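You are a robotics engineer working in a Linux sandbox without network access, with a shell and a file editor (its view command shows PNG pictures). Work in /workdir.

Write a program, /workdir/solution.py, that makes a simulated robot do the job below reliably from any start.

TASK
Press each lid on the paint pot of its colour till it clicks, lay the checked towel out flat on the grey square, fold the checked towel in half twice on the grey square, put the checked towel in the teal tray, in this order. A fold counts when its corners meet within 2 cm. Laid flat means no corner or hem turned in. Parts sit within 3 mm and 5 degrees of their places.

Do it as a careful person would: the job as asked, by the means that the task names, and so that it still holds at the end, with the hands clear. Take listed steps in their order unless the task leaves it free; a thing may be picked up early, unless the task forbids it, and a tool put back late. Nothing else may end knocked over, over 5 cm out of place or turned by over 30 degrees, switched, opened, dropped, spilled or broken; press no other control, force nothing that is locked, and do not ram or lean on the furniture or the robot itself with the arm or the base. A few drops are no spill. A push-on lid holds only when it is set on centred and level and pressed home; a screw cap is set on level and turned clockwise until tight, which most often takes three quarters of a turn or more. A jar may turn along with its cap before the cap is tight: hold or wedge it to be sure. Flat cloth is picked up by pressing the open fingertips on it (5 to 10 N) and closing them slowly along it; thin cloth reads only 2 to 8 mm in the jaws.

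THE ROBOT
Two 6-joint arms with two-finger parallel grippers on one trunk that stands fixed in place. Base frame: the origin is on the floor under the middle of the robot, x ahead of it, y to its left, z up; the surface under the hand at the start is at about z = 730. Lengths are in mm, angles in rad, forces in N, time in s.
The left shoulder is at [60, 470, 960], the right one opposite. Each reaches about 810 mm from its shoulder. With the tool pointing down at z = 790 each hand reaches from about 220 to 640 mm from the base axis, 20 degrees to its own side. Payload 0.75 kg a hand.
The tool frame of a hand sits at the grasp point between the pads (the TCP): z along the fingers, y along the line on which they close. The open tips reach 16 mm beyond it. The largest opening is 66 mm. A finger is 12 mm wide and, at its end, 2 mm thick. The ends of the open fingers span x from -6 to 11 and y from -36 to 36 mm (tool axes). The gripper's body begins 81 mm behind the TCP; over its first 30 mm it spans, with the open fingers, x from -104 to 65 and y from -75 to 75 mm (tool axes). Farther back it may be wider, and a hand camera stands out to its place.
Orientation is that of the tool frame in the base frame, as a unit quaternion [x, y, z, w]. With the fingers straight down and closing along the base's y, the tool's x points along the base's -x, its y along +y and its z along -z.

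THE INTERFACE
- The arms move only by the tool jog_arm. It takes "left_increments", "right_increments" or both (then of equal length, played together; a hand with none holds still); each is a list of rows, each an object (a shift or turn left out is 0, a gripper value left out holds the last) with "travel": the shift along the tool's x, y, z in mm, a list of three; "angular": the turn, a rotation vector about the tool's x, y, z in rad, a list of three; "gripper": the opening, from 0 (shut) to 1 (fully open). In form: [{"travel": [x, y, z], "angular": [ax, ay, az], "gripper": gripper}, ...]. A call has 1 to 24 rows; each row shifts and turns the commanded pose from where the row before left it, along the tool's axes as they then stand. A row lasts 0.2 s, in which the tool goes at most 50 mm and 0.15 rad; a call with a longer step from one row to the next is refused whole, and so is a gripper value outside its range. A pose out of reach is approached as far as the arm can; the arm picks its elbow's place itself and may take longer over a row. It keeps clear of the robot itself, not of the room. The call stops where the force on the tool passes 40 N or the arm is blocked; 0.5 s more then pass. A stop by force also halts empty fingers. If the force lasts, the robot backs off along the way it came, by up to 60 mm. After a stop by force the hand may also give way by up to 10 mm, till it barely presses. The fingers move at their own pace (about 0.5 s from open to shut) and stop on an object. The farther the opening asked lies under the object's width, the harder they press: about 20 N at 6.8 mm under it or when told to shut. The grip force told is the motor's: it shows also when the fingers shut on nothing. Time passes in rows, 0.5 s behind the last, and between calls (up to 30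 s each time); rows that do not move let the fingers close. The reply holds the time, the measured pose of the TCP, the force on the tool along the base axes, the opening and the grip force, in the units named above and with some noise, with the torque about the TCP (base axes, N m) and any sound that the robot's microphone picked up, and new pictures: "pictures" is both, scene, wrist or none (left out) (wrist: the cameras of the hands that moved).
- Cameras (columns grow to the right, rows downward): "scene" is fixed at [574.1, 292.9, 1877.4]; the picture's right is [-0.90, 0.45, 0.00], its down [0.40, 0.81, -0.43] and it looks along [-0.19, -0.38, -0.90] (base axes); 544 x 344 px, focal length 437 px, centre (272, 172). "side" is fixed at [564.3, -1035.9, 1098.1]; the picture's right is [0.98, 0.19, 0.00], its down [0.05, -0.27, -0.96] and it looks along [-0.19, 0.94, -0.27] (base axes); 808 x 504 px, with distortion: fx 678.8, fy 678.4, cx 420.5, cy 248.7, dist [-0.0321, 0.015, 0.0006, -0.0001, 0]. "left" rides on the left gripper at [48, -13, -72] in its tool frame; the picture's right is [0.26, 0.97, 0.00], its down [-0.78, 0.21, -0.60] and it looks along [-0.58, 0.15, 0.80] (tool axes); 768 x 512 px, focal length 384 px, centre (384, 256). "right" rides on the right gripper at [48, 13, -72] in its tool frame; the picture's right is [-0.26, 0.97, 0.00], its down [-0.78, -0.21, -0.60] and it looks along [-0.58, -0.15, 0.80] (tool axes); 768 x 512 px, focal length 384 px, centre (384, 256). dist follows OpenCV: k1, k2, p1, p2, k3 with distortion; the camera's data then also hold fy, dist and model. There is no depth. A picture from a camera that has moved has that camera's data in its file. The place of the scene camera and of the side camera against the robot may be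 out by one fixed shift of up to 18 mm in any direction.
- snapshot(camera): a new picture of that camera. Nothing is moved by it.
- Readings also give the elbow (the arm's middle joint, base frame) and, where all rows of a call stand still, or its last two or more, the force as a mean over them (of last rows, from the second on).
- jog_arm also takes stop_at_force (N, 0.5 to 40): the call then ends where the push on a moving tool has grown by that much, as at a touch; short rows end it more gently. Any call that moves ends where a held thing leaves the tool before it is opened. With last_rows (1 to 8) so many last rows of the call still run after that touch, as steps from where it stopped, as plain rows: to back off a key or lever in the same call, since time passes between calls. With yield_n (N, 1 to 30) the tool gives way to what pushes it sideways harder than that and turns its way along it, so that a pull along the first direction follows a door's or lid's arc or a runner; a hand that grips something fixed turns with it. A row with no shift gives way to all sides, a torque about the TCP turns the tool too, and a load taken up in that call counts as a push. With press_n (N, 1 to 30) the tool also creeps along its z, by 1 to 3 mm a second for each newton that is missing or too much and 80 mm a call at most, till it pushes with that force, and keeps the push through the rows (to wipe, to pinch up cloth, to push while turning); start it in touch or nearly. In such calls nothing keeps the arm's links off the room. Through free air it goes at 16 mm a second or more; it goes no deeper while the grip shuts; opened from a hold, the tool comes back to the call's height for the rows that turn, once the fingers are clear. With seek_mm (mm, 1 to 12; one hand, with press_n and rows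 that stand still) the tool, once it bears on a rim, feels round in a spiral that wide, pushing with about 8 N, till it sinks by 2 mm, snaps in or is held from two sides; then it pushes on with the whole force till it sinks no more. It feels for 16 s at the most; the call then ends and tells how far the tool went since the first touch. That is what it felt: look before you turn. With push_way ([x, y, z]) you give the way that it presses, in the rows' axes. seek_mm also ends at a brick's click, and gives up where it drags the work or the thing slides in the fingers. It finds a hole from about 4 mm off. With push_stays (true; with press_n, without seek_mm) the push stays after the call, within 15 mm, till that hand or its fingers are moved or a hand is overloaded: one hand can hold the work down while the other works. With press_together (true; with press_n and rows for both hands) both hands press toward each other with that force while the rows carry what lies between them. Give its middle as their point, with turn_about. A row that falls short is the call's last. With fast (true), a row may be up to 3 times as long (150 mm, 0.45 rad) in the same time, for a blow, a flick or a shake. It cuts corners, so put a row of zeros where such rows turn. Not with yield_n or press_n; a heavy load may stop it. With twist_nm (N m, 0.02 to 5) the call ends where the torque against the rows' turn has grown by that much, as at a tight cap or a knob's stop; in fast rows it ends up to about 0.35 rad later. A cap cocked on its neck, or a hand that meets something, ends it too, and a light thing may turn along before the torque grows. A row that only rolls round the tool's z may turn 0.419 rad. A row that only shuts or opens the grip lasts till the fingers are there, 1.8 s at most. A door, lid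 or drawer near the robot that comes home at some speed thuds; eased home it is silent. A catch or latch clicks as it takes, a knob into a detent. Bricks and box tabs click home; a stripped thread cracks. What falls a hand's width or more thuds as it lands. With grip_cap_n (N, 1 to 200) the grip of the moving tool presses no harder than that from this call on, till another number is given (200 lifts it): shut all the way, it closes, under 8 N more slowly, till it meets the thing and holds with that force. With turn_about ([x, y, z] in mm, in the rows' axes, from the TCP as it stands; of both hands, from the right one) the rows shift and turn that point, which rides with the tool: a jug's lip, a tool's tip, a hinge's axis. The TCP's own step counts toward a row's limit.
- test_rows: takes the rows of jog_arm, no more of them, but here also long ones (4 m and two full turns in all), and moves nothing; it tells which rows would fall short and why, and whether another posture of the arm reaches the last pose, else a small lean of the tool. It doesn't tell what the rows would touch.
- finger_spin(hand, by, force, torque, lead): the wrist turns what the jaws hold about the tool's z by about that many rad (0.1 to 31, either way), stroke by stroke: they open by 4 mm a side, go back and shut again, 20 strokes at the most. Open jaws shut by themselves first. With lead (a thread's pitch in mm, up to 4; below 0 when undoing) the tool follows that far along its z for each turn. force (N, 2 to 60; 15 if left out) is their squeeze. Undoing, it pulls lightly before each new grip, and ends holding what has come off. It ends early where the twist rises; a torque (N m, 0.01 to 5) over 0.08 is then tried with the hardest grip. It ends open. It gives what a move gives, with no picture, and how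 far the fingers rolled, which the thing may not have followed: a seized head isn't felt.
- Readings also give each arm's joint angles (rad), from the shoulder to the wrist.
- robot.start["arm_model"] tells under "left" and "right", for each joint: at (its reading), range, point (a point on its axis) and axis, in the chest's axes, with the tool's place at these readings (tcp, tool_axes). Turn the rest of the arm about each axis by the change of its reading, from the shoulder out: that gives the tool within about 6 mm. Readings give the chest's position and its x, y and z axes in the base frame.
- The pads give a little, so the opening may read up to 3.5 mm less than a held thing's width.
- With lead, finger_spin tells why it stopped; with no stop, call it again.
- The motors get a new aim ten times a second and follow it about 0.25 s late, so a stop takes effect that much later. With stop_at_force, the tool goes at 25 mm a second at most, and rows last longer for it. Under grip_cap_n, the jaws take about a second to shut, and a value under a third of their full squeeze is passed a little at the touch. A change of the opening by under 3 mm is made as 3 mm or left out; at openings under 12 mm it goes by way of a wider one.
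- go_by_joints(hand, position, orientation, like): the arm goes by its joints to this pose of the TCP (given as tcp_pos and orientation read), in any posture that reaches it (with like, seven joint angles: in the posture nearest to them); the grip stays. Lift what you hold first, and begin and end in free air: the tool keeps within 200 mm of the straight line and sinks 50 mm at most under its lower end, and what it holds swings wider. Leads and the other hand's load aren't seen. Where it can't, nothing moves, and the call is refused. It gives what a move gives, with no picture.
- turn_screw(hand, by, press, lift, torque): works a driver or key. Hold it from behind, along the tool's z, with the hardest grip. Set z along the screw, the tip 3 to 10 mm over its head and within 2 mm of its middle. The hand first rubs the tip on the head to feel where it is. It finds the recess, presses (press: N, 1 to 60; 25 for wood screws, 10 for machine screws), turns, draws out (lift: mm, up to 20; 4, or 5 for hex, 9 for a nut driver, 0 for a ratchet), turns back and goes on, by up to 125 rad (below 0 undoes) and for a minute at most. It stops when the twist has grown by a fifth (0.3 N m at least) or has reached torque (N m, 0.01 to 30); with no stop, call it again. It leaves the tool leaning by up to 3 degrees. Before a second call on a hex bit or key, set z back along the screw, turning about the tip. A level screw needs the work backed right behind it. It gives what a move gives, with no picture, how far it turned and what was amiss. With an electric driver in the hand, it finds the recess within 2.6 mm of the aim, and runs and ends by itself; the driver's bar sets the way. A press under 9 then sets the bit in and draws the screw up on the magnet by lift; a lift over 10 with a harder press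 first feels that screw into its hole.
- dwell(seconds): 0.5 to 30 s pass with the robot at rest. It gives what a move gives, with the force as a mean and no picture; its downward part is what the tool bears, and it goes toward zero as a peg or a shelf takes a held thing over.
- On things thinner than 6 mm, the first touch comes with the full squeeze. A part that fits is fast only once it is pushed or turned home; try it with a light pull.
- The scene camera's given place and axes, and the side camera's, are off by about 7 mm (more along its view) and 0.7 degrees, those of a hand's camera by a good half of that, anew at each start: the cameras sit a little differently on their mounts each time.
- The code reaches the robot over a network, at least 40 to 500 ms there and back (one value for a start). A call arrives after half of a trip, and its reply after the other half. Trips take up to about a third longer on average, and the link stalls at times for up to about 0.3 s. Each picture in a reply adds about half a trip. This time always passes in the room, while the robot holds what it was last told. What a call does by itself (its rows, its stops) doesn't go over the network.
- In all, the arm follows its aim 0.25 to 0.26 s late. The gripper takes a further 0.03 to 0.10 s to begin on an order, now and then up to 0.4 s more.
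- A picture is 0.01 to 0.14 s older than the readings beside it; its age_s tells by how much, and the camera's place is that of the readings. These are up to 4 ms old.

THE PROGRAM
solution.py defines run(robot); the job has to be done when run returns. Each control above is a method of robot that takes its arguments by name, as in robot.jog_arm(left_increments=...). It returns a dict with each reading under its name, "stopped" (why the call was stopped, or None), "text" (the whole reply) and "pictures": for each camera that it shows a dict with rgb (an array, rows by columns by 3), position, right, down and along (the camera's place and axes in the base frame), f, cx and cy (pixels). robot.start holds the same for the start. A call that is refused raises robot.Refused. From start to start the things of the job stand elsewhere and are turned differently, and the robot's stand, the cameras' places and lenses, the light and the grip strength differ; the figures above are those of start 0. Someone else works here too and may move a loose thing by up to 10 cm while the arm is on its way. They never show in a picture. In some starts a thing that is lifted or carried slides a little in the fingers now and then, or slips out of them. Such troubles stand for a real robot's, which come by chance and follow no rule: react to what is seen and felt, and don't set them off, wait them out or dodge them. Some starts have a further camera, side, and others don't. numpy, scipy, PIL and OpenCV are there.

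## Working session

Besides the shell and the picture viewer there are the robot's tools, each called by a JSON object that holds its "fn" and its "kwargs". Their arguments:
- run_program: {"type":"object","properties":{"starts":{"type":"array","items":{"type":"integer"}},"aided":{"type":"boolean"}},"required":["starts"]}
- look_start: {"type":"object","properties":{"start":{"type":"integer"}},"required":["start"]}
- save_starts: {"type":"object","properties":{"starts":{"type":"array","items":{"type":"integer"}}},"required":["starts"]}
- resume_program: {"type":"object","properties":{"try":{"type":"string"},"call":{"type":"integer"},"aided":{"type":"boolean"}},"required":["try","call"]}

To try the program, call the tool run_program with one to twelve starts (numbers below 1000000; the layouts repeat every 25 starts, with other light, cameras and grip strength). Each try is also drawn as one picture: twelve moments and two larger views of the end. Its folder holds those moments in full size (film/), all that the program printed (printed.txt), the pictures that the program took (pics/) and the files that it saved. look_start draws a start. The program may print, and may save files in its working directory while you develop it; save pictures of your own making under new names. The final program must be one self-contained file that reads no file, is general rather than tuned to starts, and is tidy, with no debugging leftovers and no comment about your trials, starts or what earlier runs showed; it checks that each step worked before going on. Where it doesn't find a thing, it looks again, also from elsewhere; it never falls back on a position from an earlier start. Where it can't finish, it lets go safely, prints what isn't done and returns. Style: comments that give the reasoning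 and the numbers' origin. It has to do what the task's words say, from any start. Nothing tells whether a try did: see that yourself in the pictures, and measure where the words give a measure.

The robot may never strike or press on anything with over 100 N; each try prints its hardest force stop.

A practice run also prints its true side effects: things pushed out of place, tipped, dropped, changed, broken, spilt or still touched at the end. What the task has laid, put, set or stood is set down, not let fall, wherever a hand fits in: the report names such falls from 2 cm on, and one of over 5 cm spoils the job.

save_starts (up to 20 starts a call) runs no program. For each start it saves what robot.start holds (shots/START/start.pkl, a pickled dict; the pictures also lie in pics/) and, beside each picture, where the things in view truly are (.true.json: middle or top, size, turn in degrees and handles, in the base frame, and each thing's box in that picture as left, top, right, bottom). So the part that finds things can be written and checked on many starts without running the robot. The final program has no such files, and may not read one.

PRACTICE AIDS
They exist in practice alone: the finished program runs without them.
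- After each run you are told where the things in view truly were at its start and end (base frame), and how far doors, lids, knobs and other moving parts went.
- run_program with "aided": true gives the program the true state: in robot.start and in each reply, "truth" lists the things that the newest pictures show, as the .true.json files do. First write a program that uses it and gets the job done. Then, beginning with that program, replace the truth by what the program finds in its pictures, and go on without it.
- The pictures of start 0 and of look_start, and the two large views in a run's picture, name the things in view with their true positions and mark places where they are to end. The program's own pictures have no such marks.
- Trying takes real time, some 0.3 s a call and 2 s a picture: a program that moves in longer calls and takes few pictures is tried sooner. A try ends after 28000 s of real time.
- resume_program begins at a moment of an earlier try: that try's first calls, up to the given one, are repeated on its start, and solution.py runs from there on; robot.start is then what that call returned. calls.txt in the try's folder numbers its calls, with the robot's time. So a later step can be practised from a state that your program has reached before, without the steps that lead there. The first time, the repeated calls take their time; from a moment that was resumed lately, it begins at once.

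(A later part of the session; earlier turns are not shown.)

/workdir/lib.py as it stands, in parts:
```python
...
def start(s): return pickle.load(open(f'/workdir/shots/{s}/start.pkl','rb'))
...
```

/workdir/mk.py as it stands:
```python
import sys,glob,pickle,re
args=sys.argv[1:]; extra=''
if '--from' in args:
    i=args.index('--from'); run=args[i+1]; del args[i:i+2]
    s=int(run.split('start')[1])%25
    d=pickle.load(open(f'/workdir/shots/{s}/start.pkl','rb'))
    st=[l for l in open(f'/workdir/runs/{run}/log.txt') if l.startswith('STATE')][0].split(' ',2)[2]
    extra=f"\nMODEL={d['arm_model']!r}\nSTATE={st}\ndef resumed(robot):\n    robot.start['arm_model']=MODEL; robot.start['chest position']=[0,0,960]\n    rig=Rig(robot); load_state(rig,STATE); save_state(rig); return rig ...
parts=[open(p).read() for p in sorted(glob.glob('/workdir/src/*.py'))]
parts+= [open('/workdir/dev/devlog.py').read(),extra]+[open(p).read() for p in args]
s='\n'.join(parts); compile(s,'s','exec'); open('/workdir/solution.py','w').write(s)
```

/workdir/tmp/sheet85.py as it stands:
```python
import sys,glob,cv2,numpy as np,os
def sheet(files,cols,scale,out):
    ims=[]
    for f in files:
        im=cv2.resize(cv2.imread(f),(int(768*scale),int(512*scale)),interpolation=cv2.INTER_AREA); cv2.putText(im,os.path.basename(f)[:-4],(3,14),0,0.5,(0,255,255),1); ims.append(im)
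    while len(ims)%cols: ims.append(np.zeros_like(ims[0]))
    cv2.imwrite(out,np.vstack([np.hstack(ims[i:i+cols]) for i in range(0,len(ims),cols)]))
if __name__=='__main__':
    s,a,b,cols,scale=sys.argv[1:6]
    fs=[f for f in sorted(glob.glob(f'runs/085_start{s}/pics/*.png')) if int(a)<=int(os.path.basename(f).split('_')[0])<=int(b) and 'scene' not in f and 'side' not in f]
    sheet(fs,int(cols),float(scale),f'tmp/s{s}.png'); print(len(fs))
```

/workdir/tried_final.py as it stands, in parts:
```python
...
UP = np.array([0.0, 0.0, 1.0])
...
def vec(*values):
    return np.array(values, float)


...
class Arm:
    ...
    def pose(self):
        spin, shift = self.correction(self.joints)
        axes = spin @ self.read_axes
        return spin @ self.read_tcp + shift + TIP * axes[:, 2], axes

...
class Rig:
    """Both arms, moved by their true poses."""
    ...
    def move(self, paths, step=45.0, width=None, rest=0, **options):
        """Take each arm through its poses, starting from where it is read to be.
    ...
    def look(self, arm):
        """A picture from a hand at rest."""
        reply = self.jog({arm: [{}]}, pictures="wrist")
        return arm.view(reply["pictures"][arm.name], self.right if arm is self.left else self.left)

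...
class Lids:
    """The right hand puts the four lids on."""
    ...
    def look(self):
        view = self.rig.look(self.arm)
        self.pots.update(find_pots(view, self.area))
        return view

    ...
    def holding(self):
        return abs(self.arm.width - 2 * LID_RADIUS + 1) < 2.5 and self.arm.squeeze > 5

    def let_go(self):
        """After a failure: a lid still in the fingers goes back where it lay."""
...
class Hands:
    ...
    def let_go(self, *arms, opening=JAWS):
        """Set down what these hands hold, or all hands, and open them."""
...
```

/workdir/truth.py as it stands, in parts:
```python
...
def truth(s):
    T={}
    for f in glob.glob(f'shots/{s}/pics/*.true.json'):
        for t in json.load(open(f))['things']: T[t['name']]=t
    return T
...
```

View /workdir/tmp/s209.png

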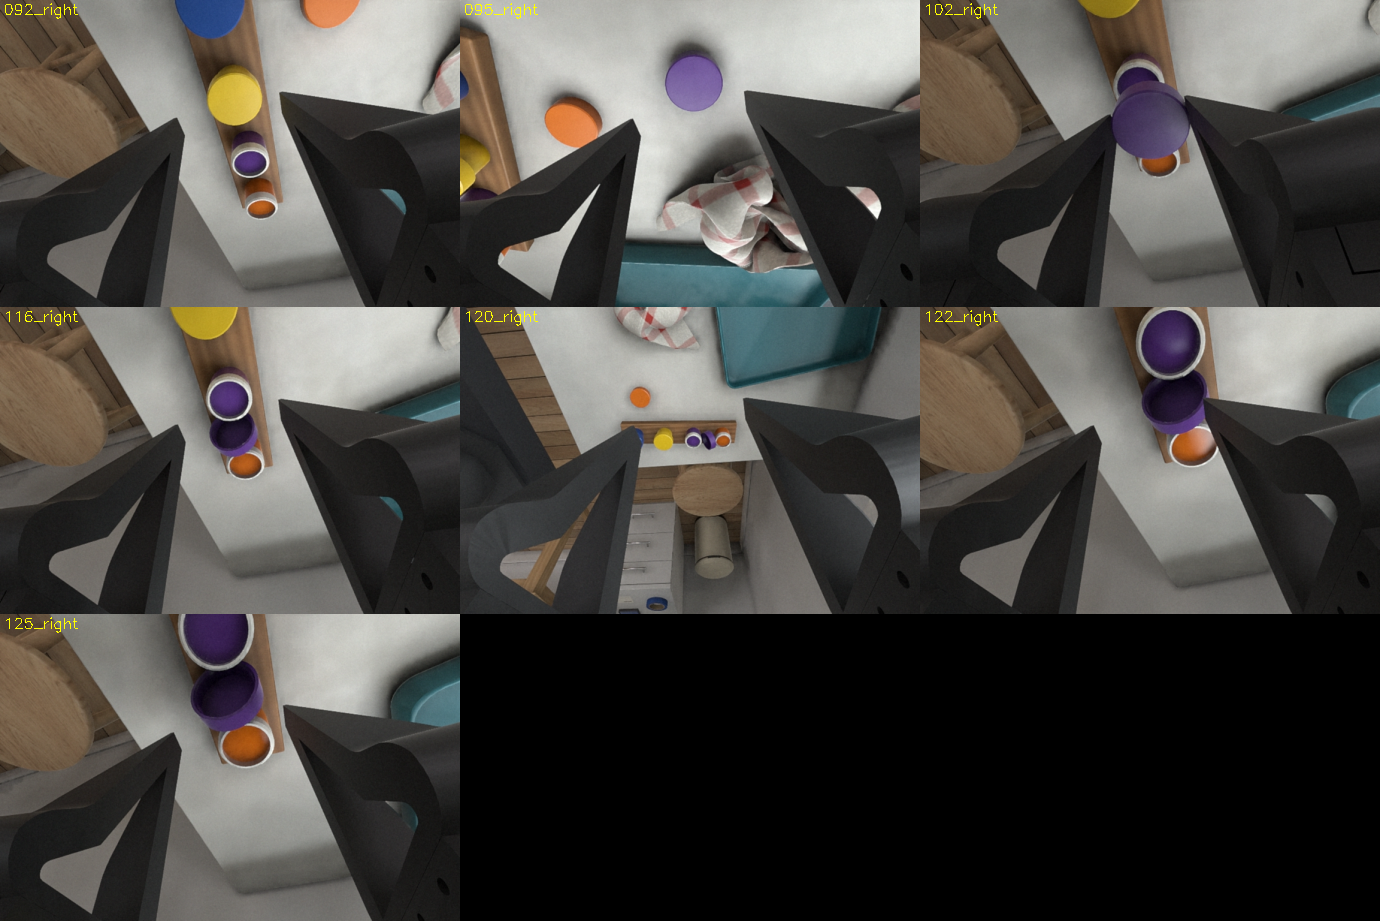

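View /workdir/tmp/s206.png

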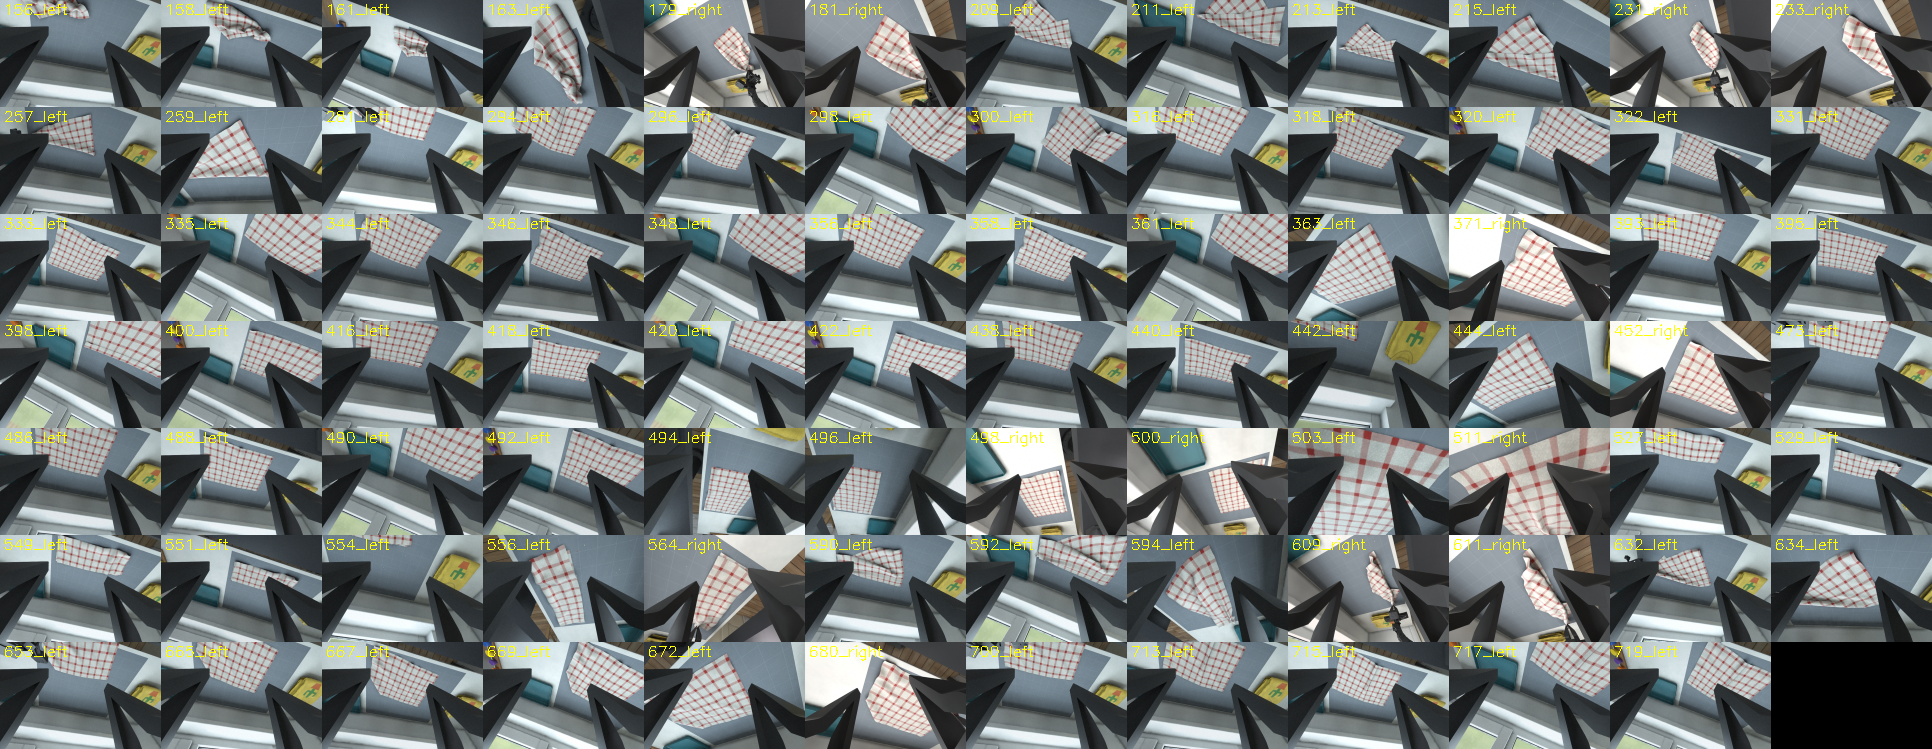

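View /workdir/tmp/s205.png

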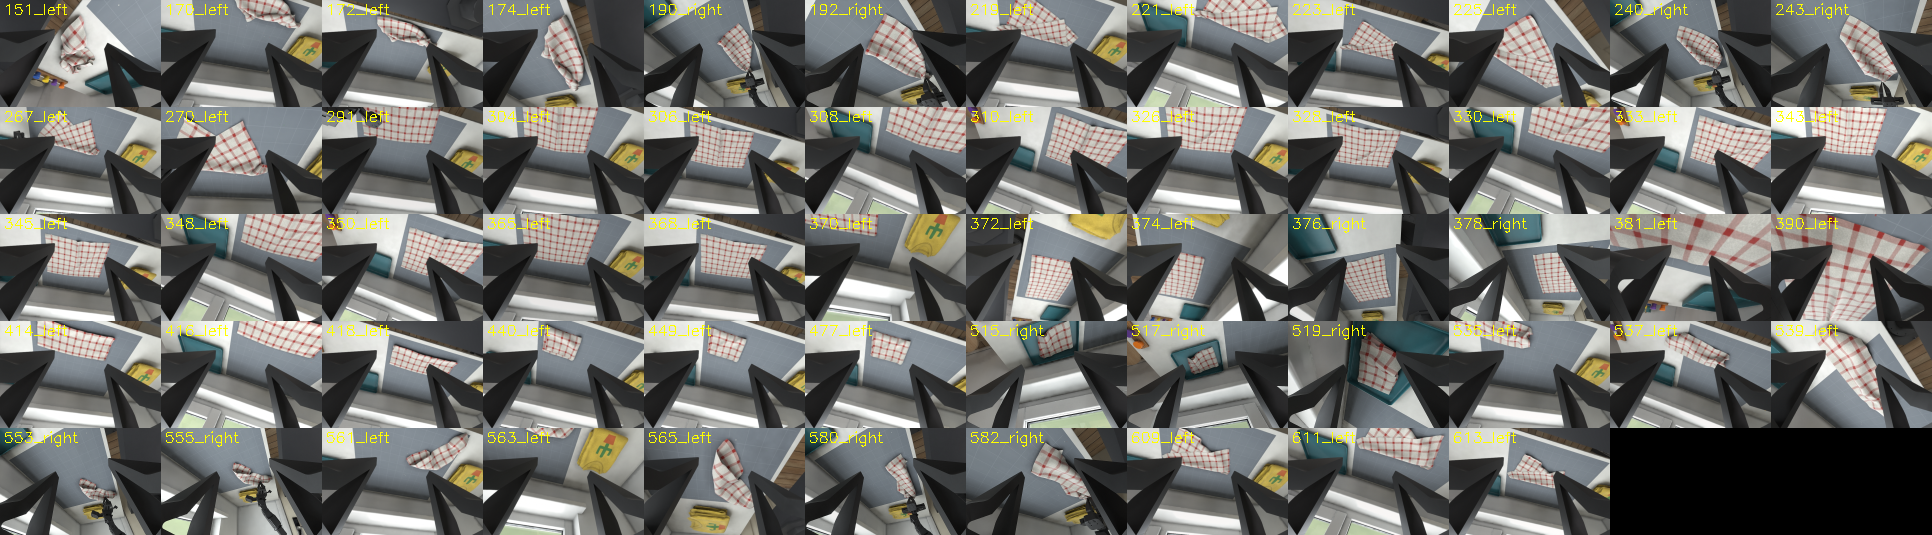

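View /workdir/tmp/s207.png

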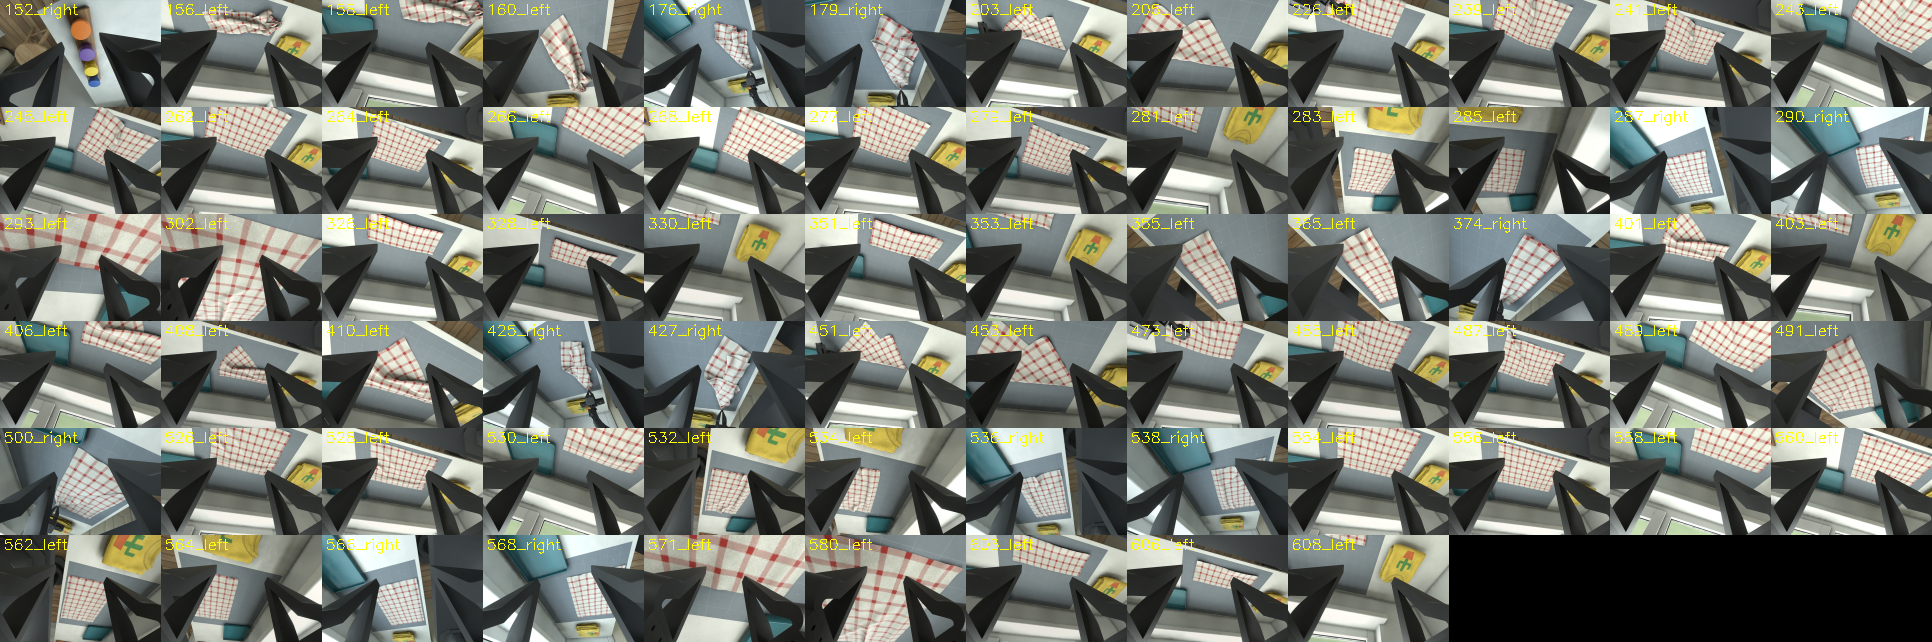

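View /workdir/tmp/s211.png

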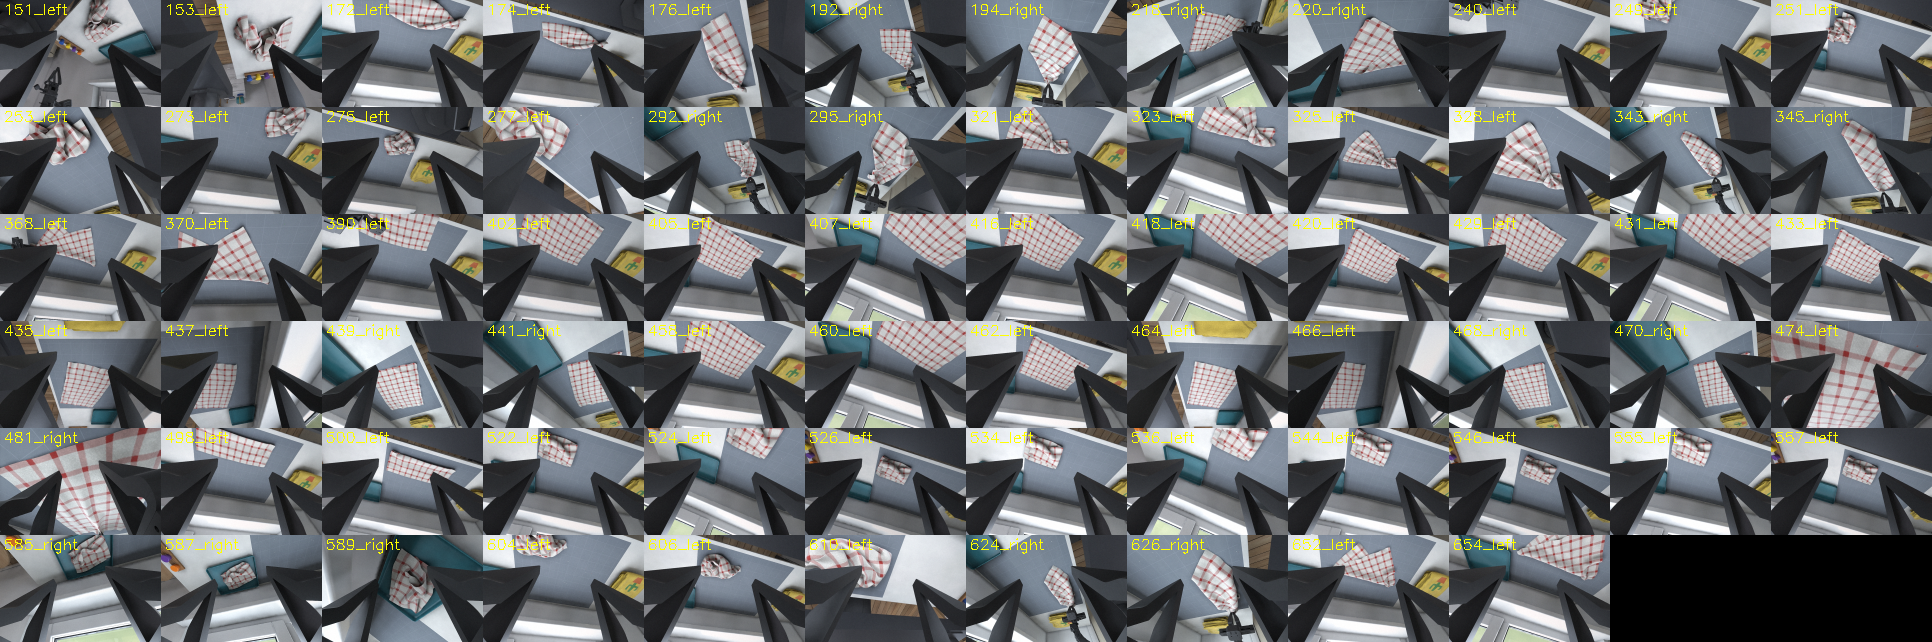

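View /workdir/tmp/s212.png

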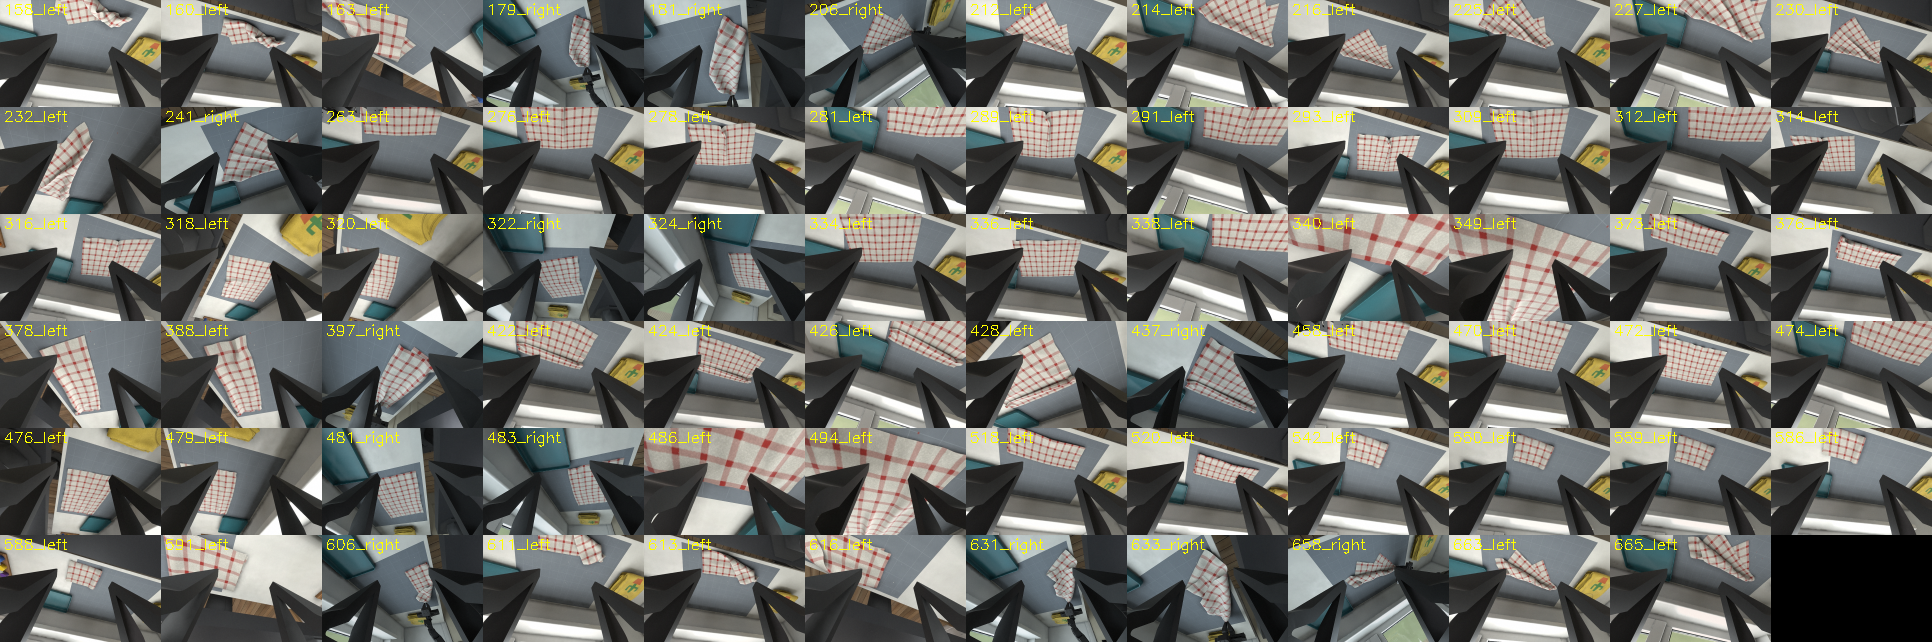

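View /workdir/tmp/s213.png

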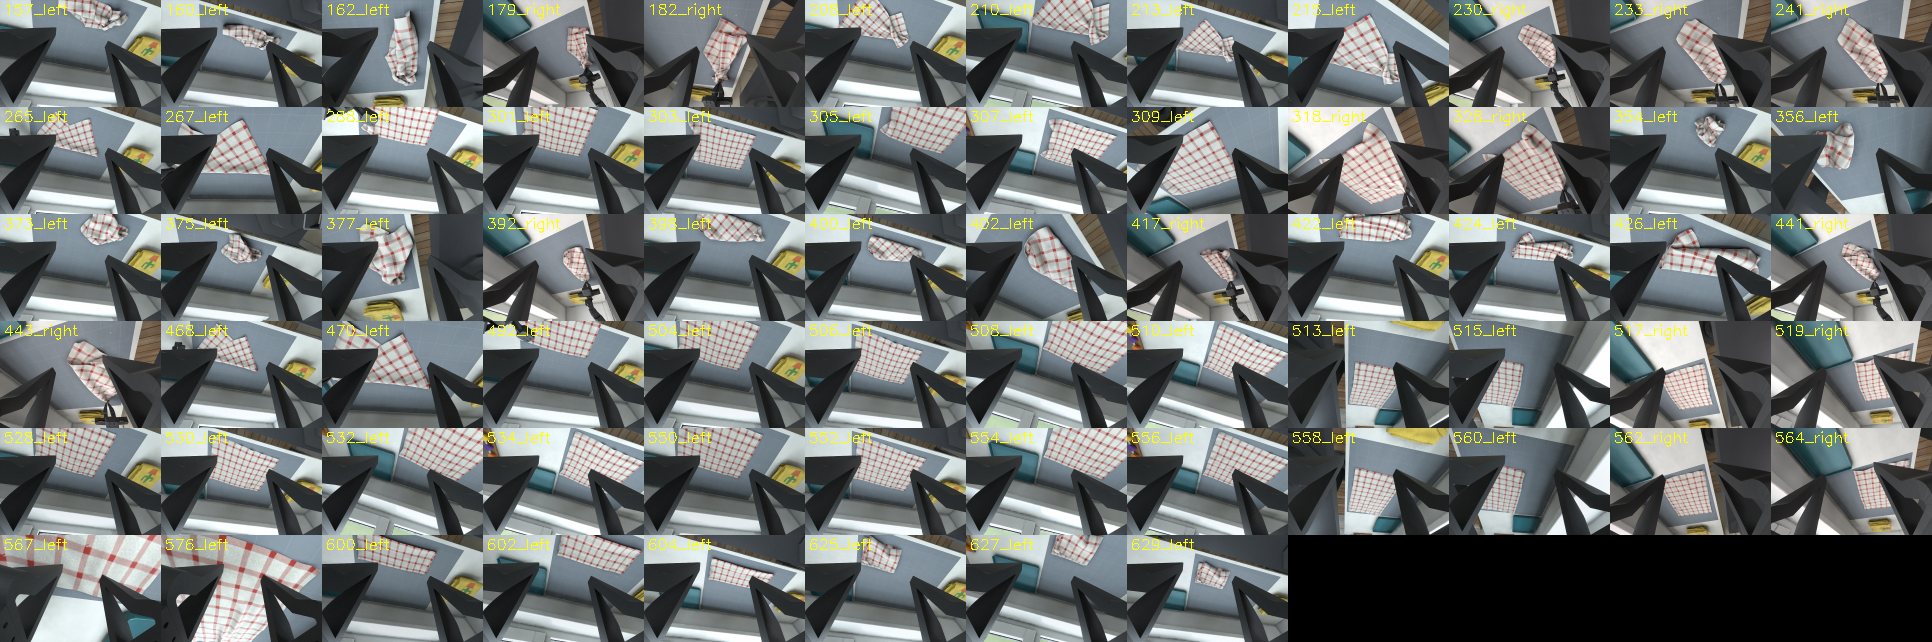

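```bash
cd /workdir; grep -h "^on pot" runs/0[6-8]*/log.txt | awk '{print $NF}' | sort | uniq -c; grep -B12 -A6 "^on pot.* 0$" runs/0[6-8]*/log.txt | cut -d/ -f2- | cut -c1-190 | head -70; grep -h "^touch" runs/08[03]*/log.txt | tr -d '[]' | awk '{print $4}' | sort -n | tr '\n' ' '; python3 - <<'E'
import sys,glob; sys.path.insert(0,'tmp')
from sheet85 import *
import cv2
ims=[]
for s in (208,210,214):
    fs=[f for f in sorted(glob.glob(f'runs/085_start{s}/pics/*_right.png'))][-2:]
    ims+=fs
ims=[ims[k] for k in (0,2,4,1,3,5)]+[f'runs/085_start209/pics/{n}_right.png' for n in ('043','079','102')]
print(ims); sheet(ims,3,0.85,'tmp/done.png')
E
```

```text
    136 1
-3.6 -3.2 -3.1 -2.9 -2.3 -1.9 -1.9 -1.8 -1.8 -1.8 -1.8 -1.7 -1.7 -1.7 -1.7 -1.7 -1.7 -1.7 -1.6 -1.6 -1.6 -1.6 -1.6 -1.6 -1.6 -1.6 -1.6 -1.5 -1.5 -1.5 -1.5 -1.4 -1.4 -1.4 -1.4 -1.3 -1.2 -1.2 -1.2 -1.1 -1.1 -1.1 -1.1 -1.1 -1. -1. -1. -1. -1. -1. -1. -0.9 -0.9 -0.9 -0.9 -0.9 -0.8 -0.8 -0.8 -0.7 -0.7 -0.7 -0.6 -0.6 -0.6 -0.6 -0.6 -0.6 -0.5 -0.5 -0.5 -0.4 -0.4 -0.4 -0.3 -0.3 -0.3 -0.3 -0.3 -0.3 -0.2 -0.2 -0.2 -0.1 -0. 0. 0. 0.1 0.1 0.1 0.2 0.2 0.3 0.5 0.7 1.8 2.7 3.7 4.4 6.3 6.9 7.2 7.2 ['runs/085_start208/pics/504_right.png', 'runs/085_start210/pics/366_right.png', 'runs/085_start214/pics/608_right.png', 'runs/085_start208/pics/506_right.png', 'runs/085_start210/pics/468_right.png', 'runs/085_start214/pics/610_right.png', 'runs/085_start209/pics/043_right.png', 'runs/085_start209/pics/079_right.png', 'runs/085_start209/pics/102_right.png']
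```

View /workdir/tmp/done.png

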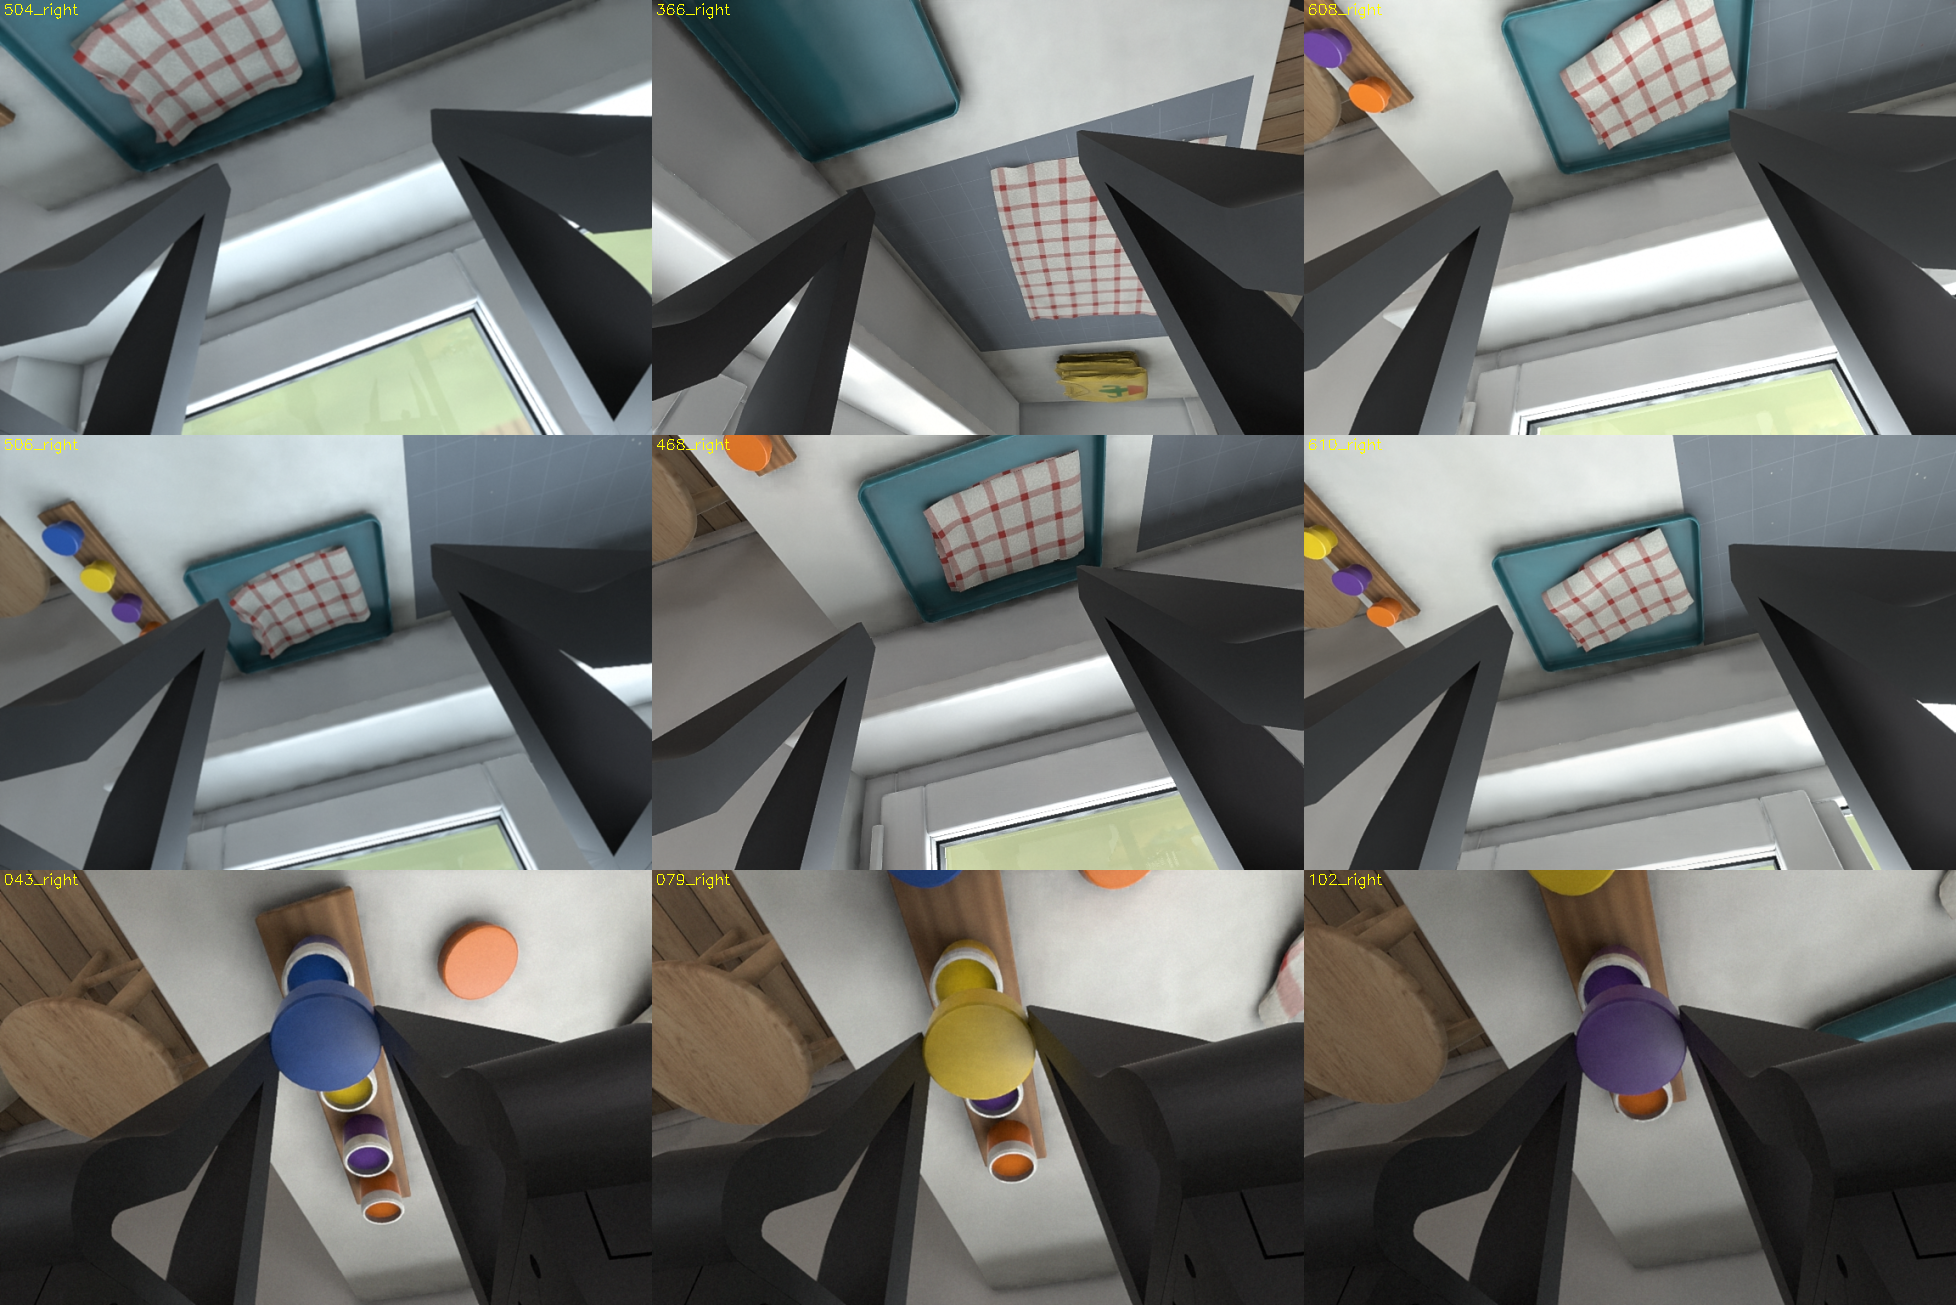

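```bash
cd /workdir; python3 - <<'E'
import pickle,json,glob
d=pickle.load(open('shots/9/start.pkl','rb')); J=json.load(open('runs/085_start209/pics/095_right.json'))
open('dev/e48.py','w').write(f'''MODEL={d['arm_model']!r}
J={J!r}
def run(robot):
    robot.start['arm_model']=MODEL; robot.start['chest position']=[0,0,960]
    rig=Rig(robot); rig.corner=rig.scene_corner=vec(230,-85); arm=rig.right
    def show(note):
        v=rig.look(arm); print(note,arm.tip,arm.width,arm.squeeze,arm.force,rig.truth.get('purple paint lid'),flush=True); return v
    v=show('pressed'); tip,R=arm.pose()
    mount=R.T@v.axes; off=R.T@(v.position-tip)
    R0=Rotation.from_matrix(np.column_stack([J['right'],J['down'],J['along']])@mount.T).as_matrix(); t0=np.array(J['position'])-R0@off
    L=Lids(rig,None); L.source=(t0+48*R0[:,2],R0); print('source',L.source[0])
    rig.move({{arm:(tip+30*UP,R)}},step=6); show('lifted'); print('holding',L.holding())
    L.let_go(); rig.move({{arm:(arm.tip+45*UP,arm.pose()[1])}},step=15); show('put back')
''')
E
python3 mk.py dev/e48.py
```

```text
(no output)
```

{"fn": "resume_program", "kwargs": {"try": "085_start209", "call": 87, "aided": true}}

```text
start 209: the program ran to its end; ended at 190 s after 8 calls; force stops 0; side effects: none; picture: runs/086_start209/film.png
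truly, at the start (base frame, mm): four-pot paint set middle [421.0, -487.0, 750.0], turned -93.0 degrees; blue paint lid middle [268.0, -423.0, 735.0], turned 26.0 degrees; yellow paint lid middle [251.0, -360.0, 735.0], turned 175.0 degrees; purple paint lid middle [319.0, -336.0, 735.0], turned 146.0 degrees; orange paint lid middle [365.0, -410.0, 735.0], turned -167.0 degrees; checked towel middle [384.0, -224.0, 750.0], its own corners [[333.0, -113.0, 731.0], [300.0, -173.0, 731.0], [474.0, -338.0, 737.0], [407.0, -223.0, 787.0]], 23% lying open; grey square top [480.0, 195.0, 730.0], turned -90.0 degrees; towel tray top [600.0, -249.0, 734.0], turned -82.0 degrees; teal tray middle [600.0, -249.0, 742.0], turned -82.0 degrees
truly, at the end (base frame, mm): four-pot paint set middle [417.0, -484.0, 750.0], turned -94.0 degrees; blue paint lid middle [336.0, -478.0, 769.0], turned 9.0 degrees; yellow paint lid middle [390.0, -482.0, 769.0], turned 172.0 degrees; purple paint lid middle [318.0, -340.0, 735.0], turned 151.0 degrees; orange paint lid middle [365.0, -410.0, 735.0], turned -167.0 degrees; checked towel middle [384.0, -224.0, 750.0], its own corners [[333.0, -113.0, 731.0], [300.0, -173.0, 731.0], [474.0, -338.0, 737.0], [407.0, -223.0, 787.0]], 23% lying open; grey square top [480.0, 195.0, 730.0], turned -90.0 degrees; towel tray top [600.0, -249.0, 734.0], turned -82.0 degrees; teal tray middle [600.0, -249.0, 742.0], turned -82.0 degrees; yellow t-shirt middle [447.0, 599.0, 782.0], its own corners (two of the hem, then the upper outer ends) [[544.0, 630.0, 779.0], [541.0, 565.0, 785.0], [475.0, 543.0, 780.0], [469.0, 655.0, 780.0]], the middle of its top edge [546.0, 600.0, 777.0], 27% lying open; folded yellow t-shirt middle [465.0, 593.0,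 760.0], turned -89.0 degrees; folded yellow t-shirt middle [460.0, 597.0, 740.0], turned -91.0 degrees
pressed [ 463.6 -486.9  765.2] 33.6 19.9 [ 1.3 -1.8 14.4] {'name': 'purple paint lid', 'centre': [462.0, -486.0, 769.0], 'size': [34.0, 34.0, 11.0], 'yaw': 115.0, 'tilt': 39, 'foot_top_z': [750.0, 788.0]}
source [ 320.6 -339.7  733.2]
lifted [ 454.3 -485.3  777.7] 33.6 20.3 [-0.5 -0.8 -3.5] {'name': 'purple paint lid', 'centre': [453.0, -485.0, 781.0], 'size': [34.0, 34.0, 11.0], 'yaw': 114.0, 'tilt': 42, 'foot_top_z': [762.0, 801.0]}
holding True
put back [ 315.4 -343.2  786.6] 49.6 0.1 [ 0.6  0.2 -3.3] {'name': 'purple paint lid', 'centre': [318.0, -340.0, 735.0], 'size': [34.0, 34.0, 11.0], 'yaw': 151.0, 'tilt': 0, 'foot_top_z': [730.0, 741.0]}
```

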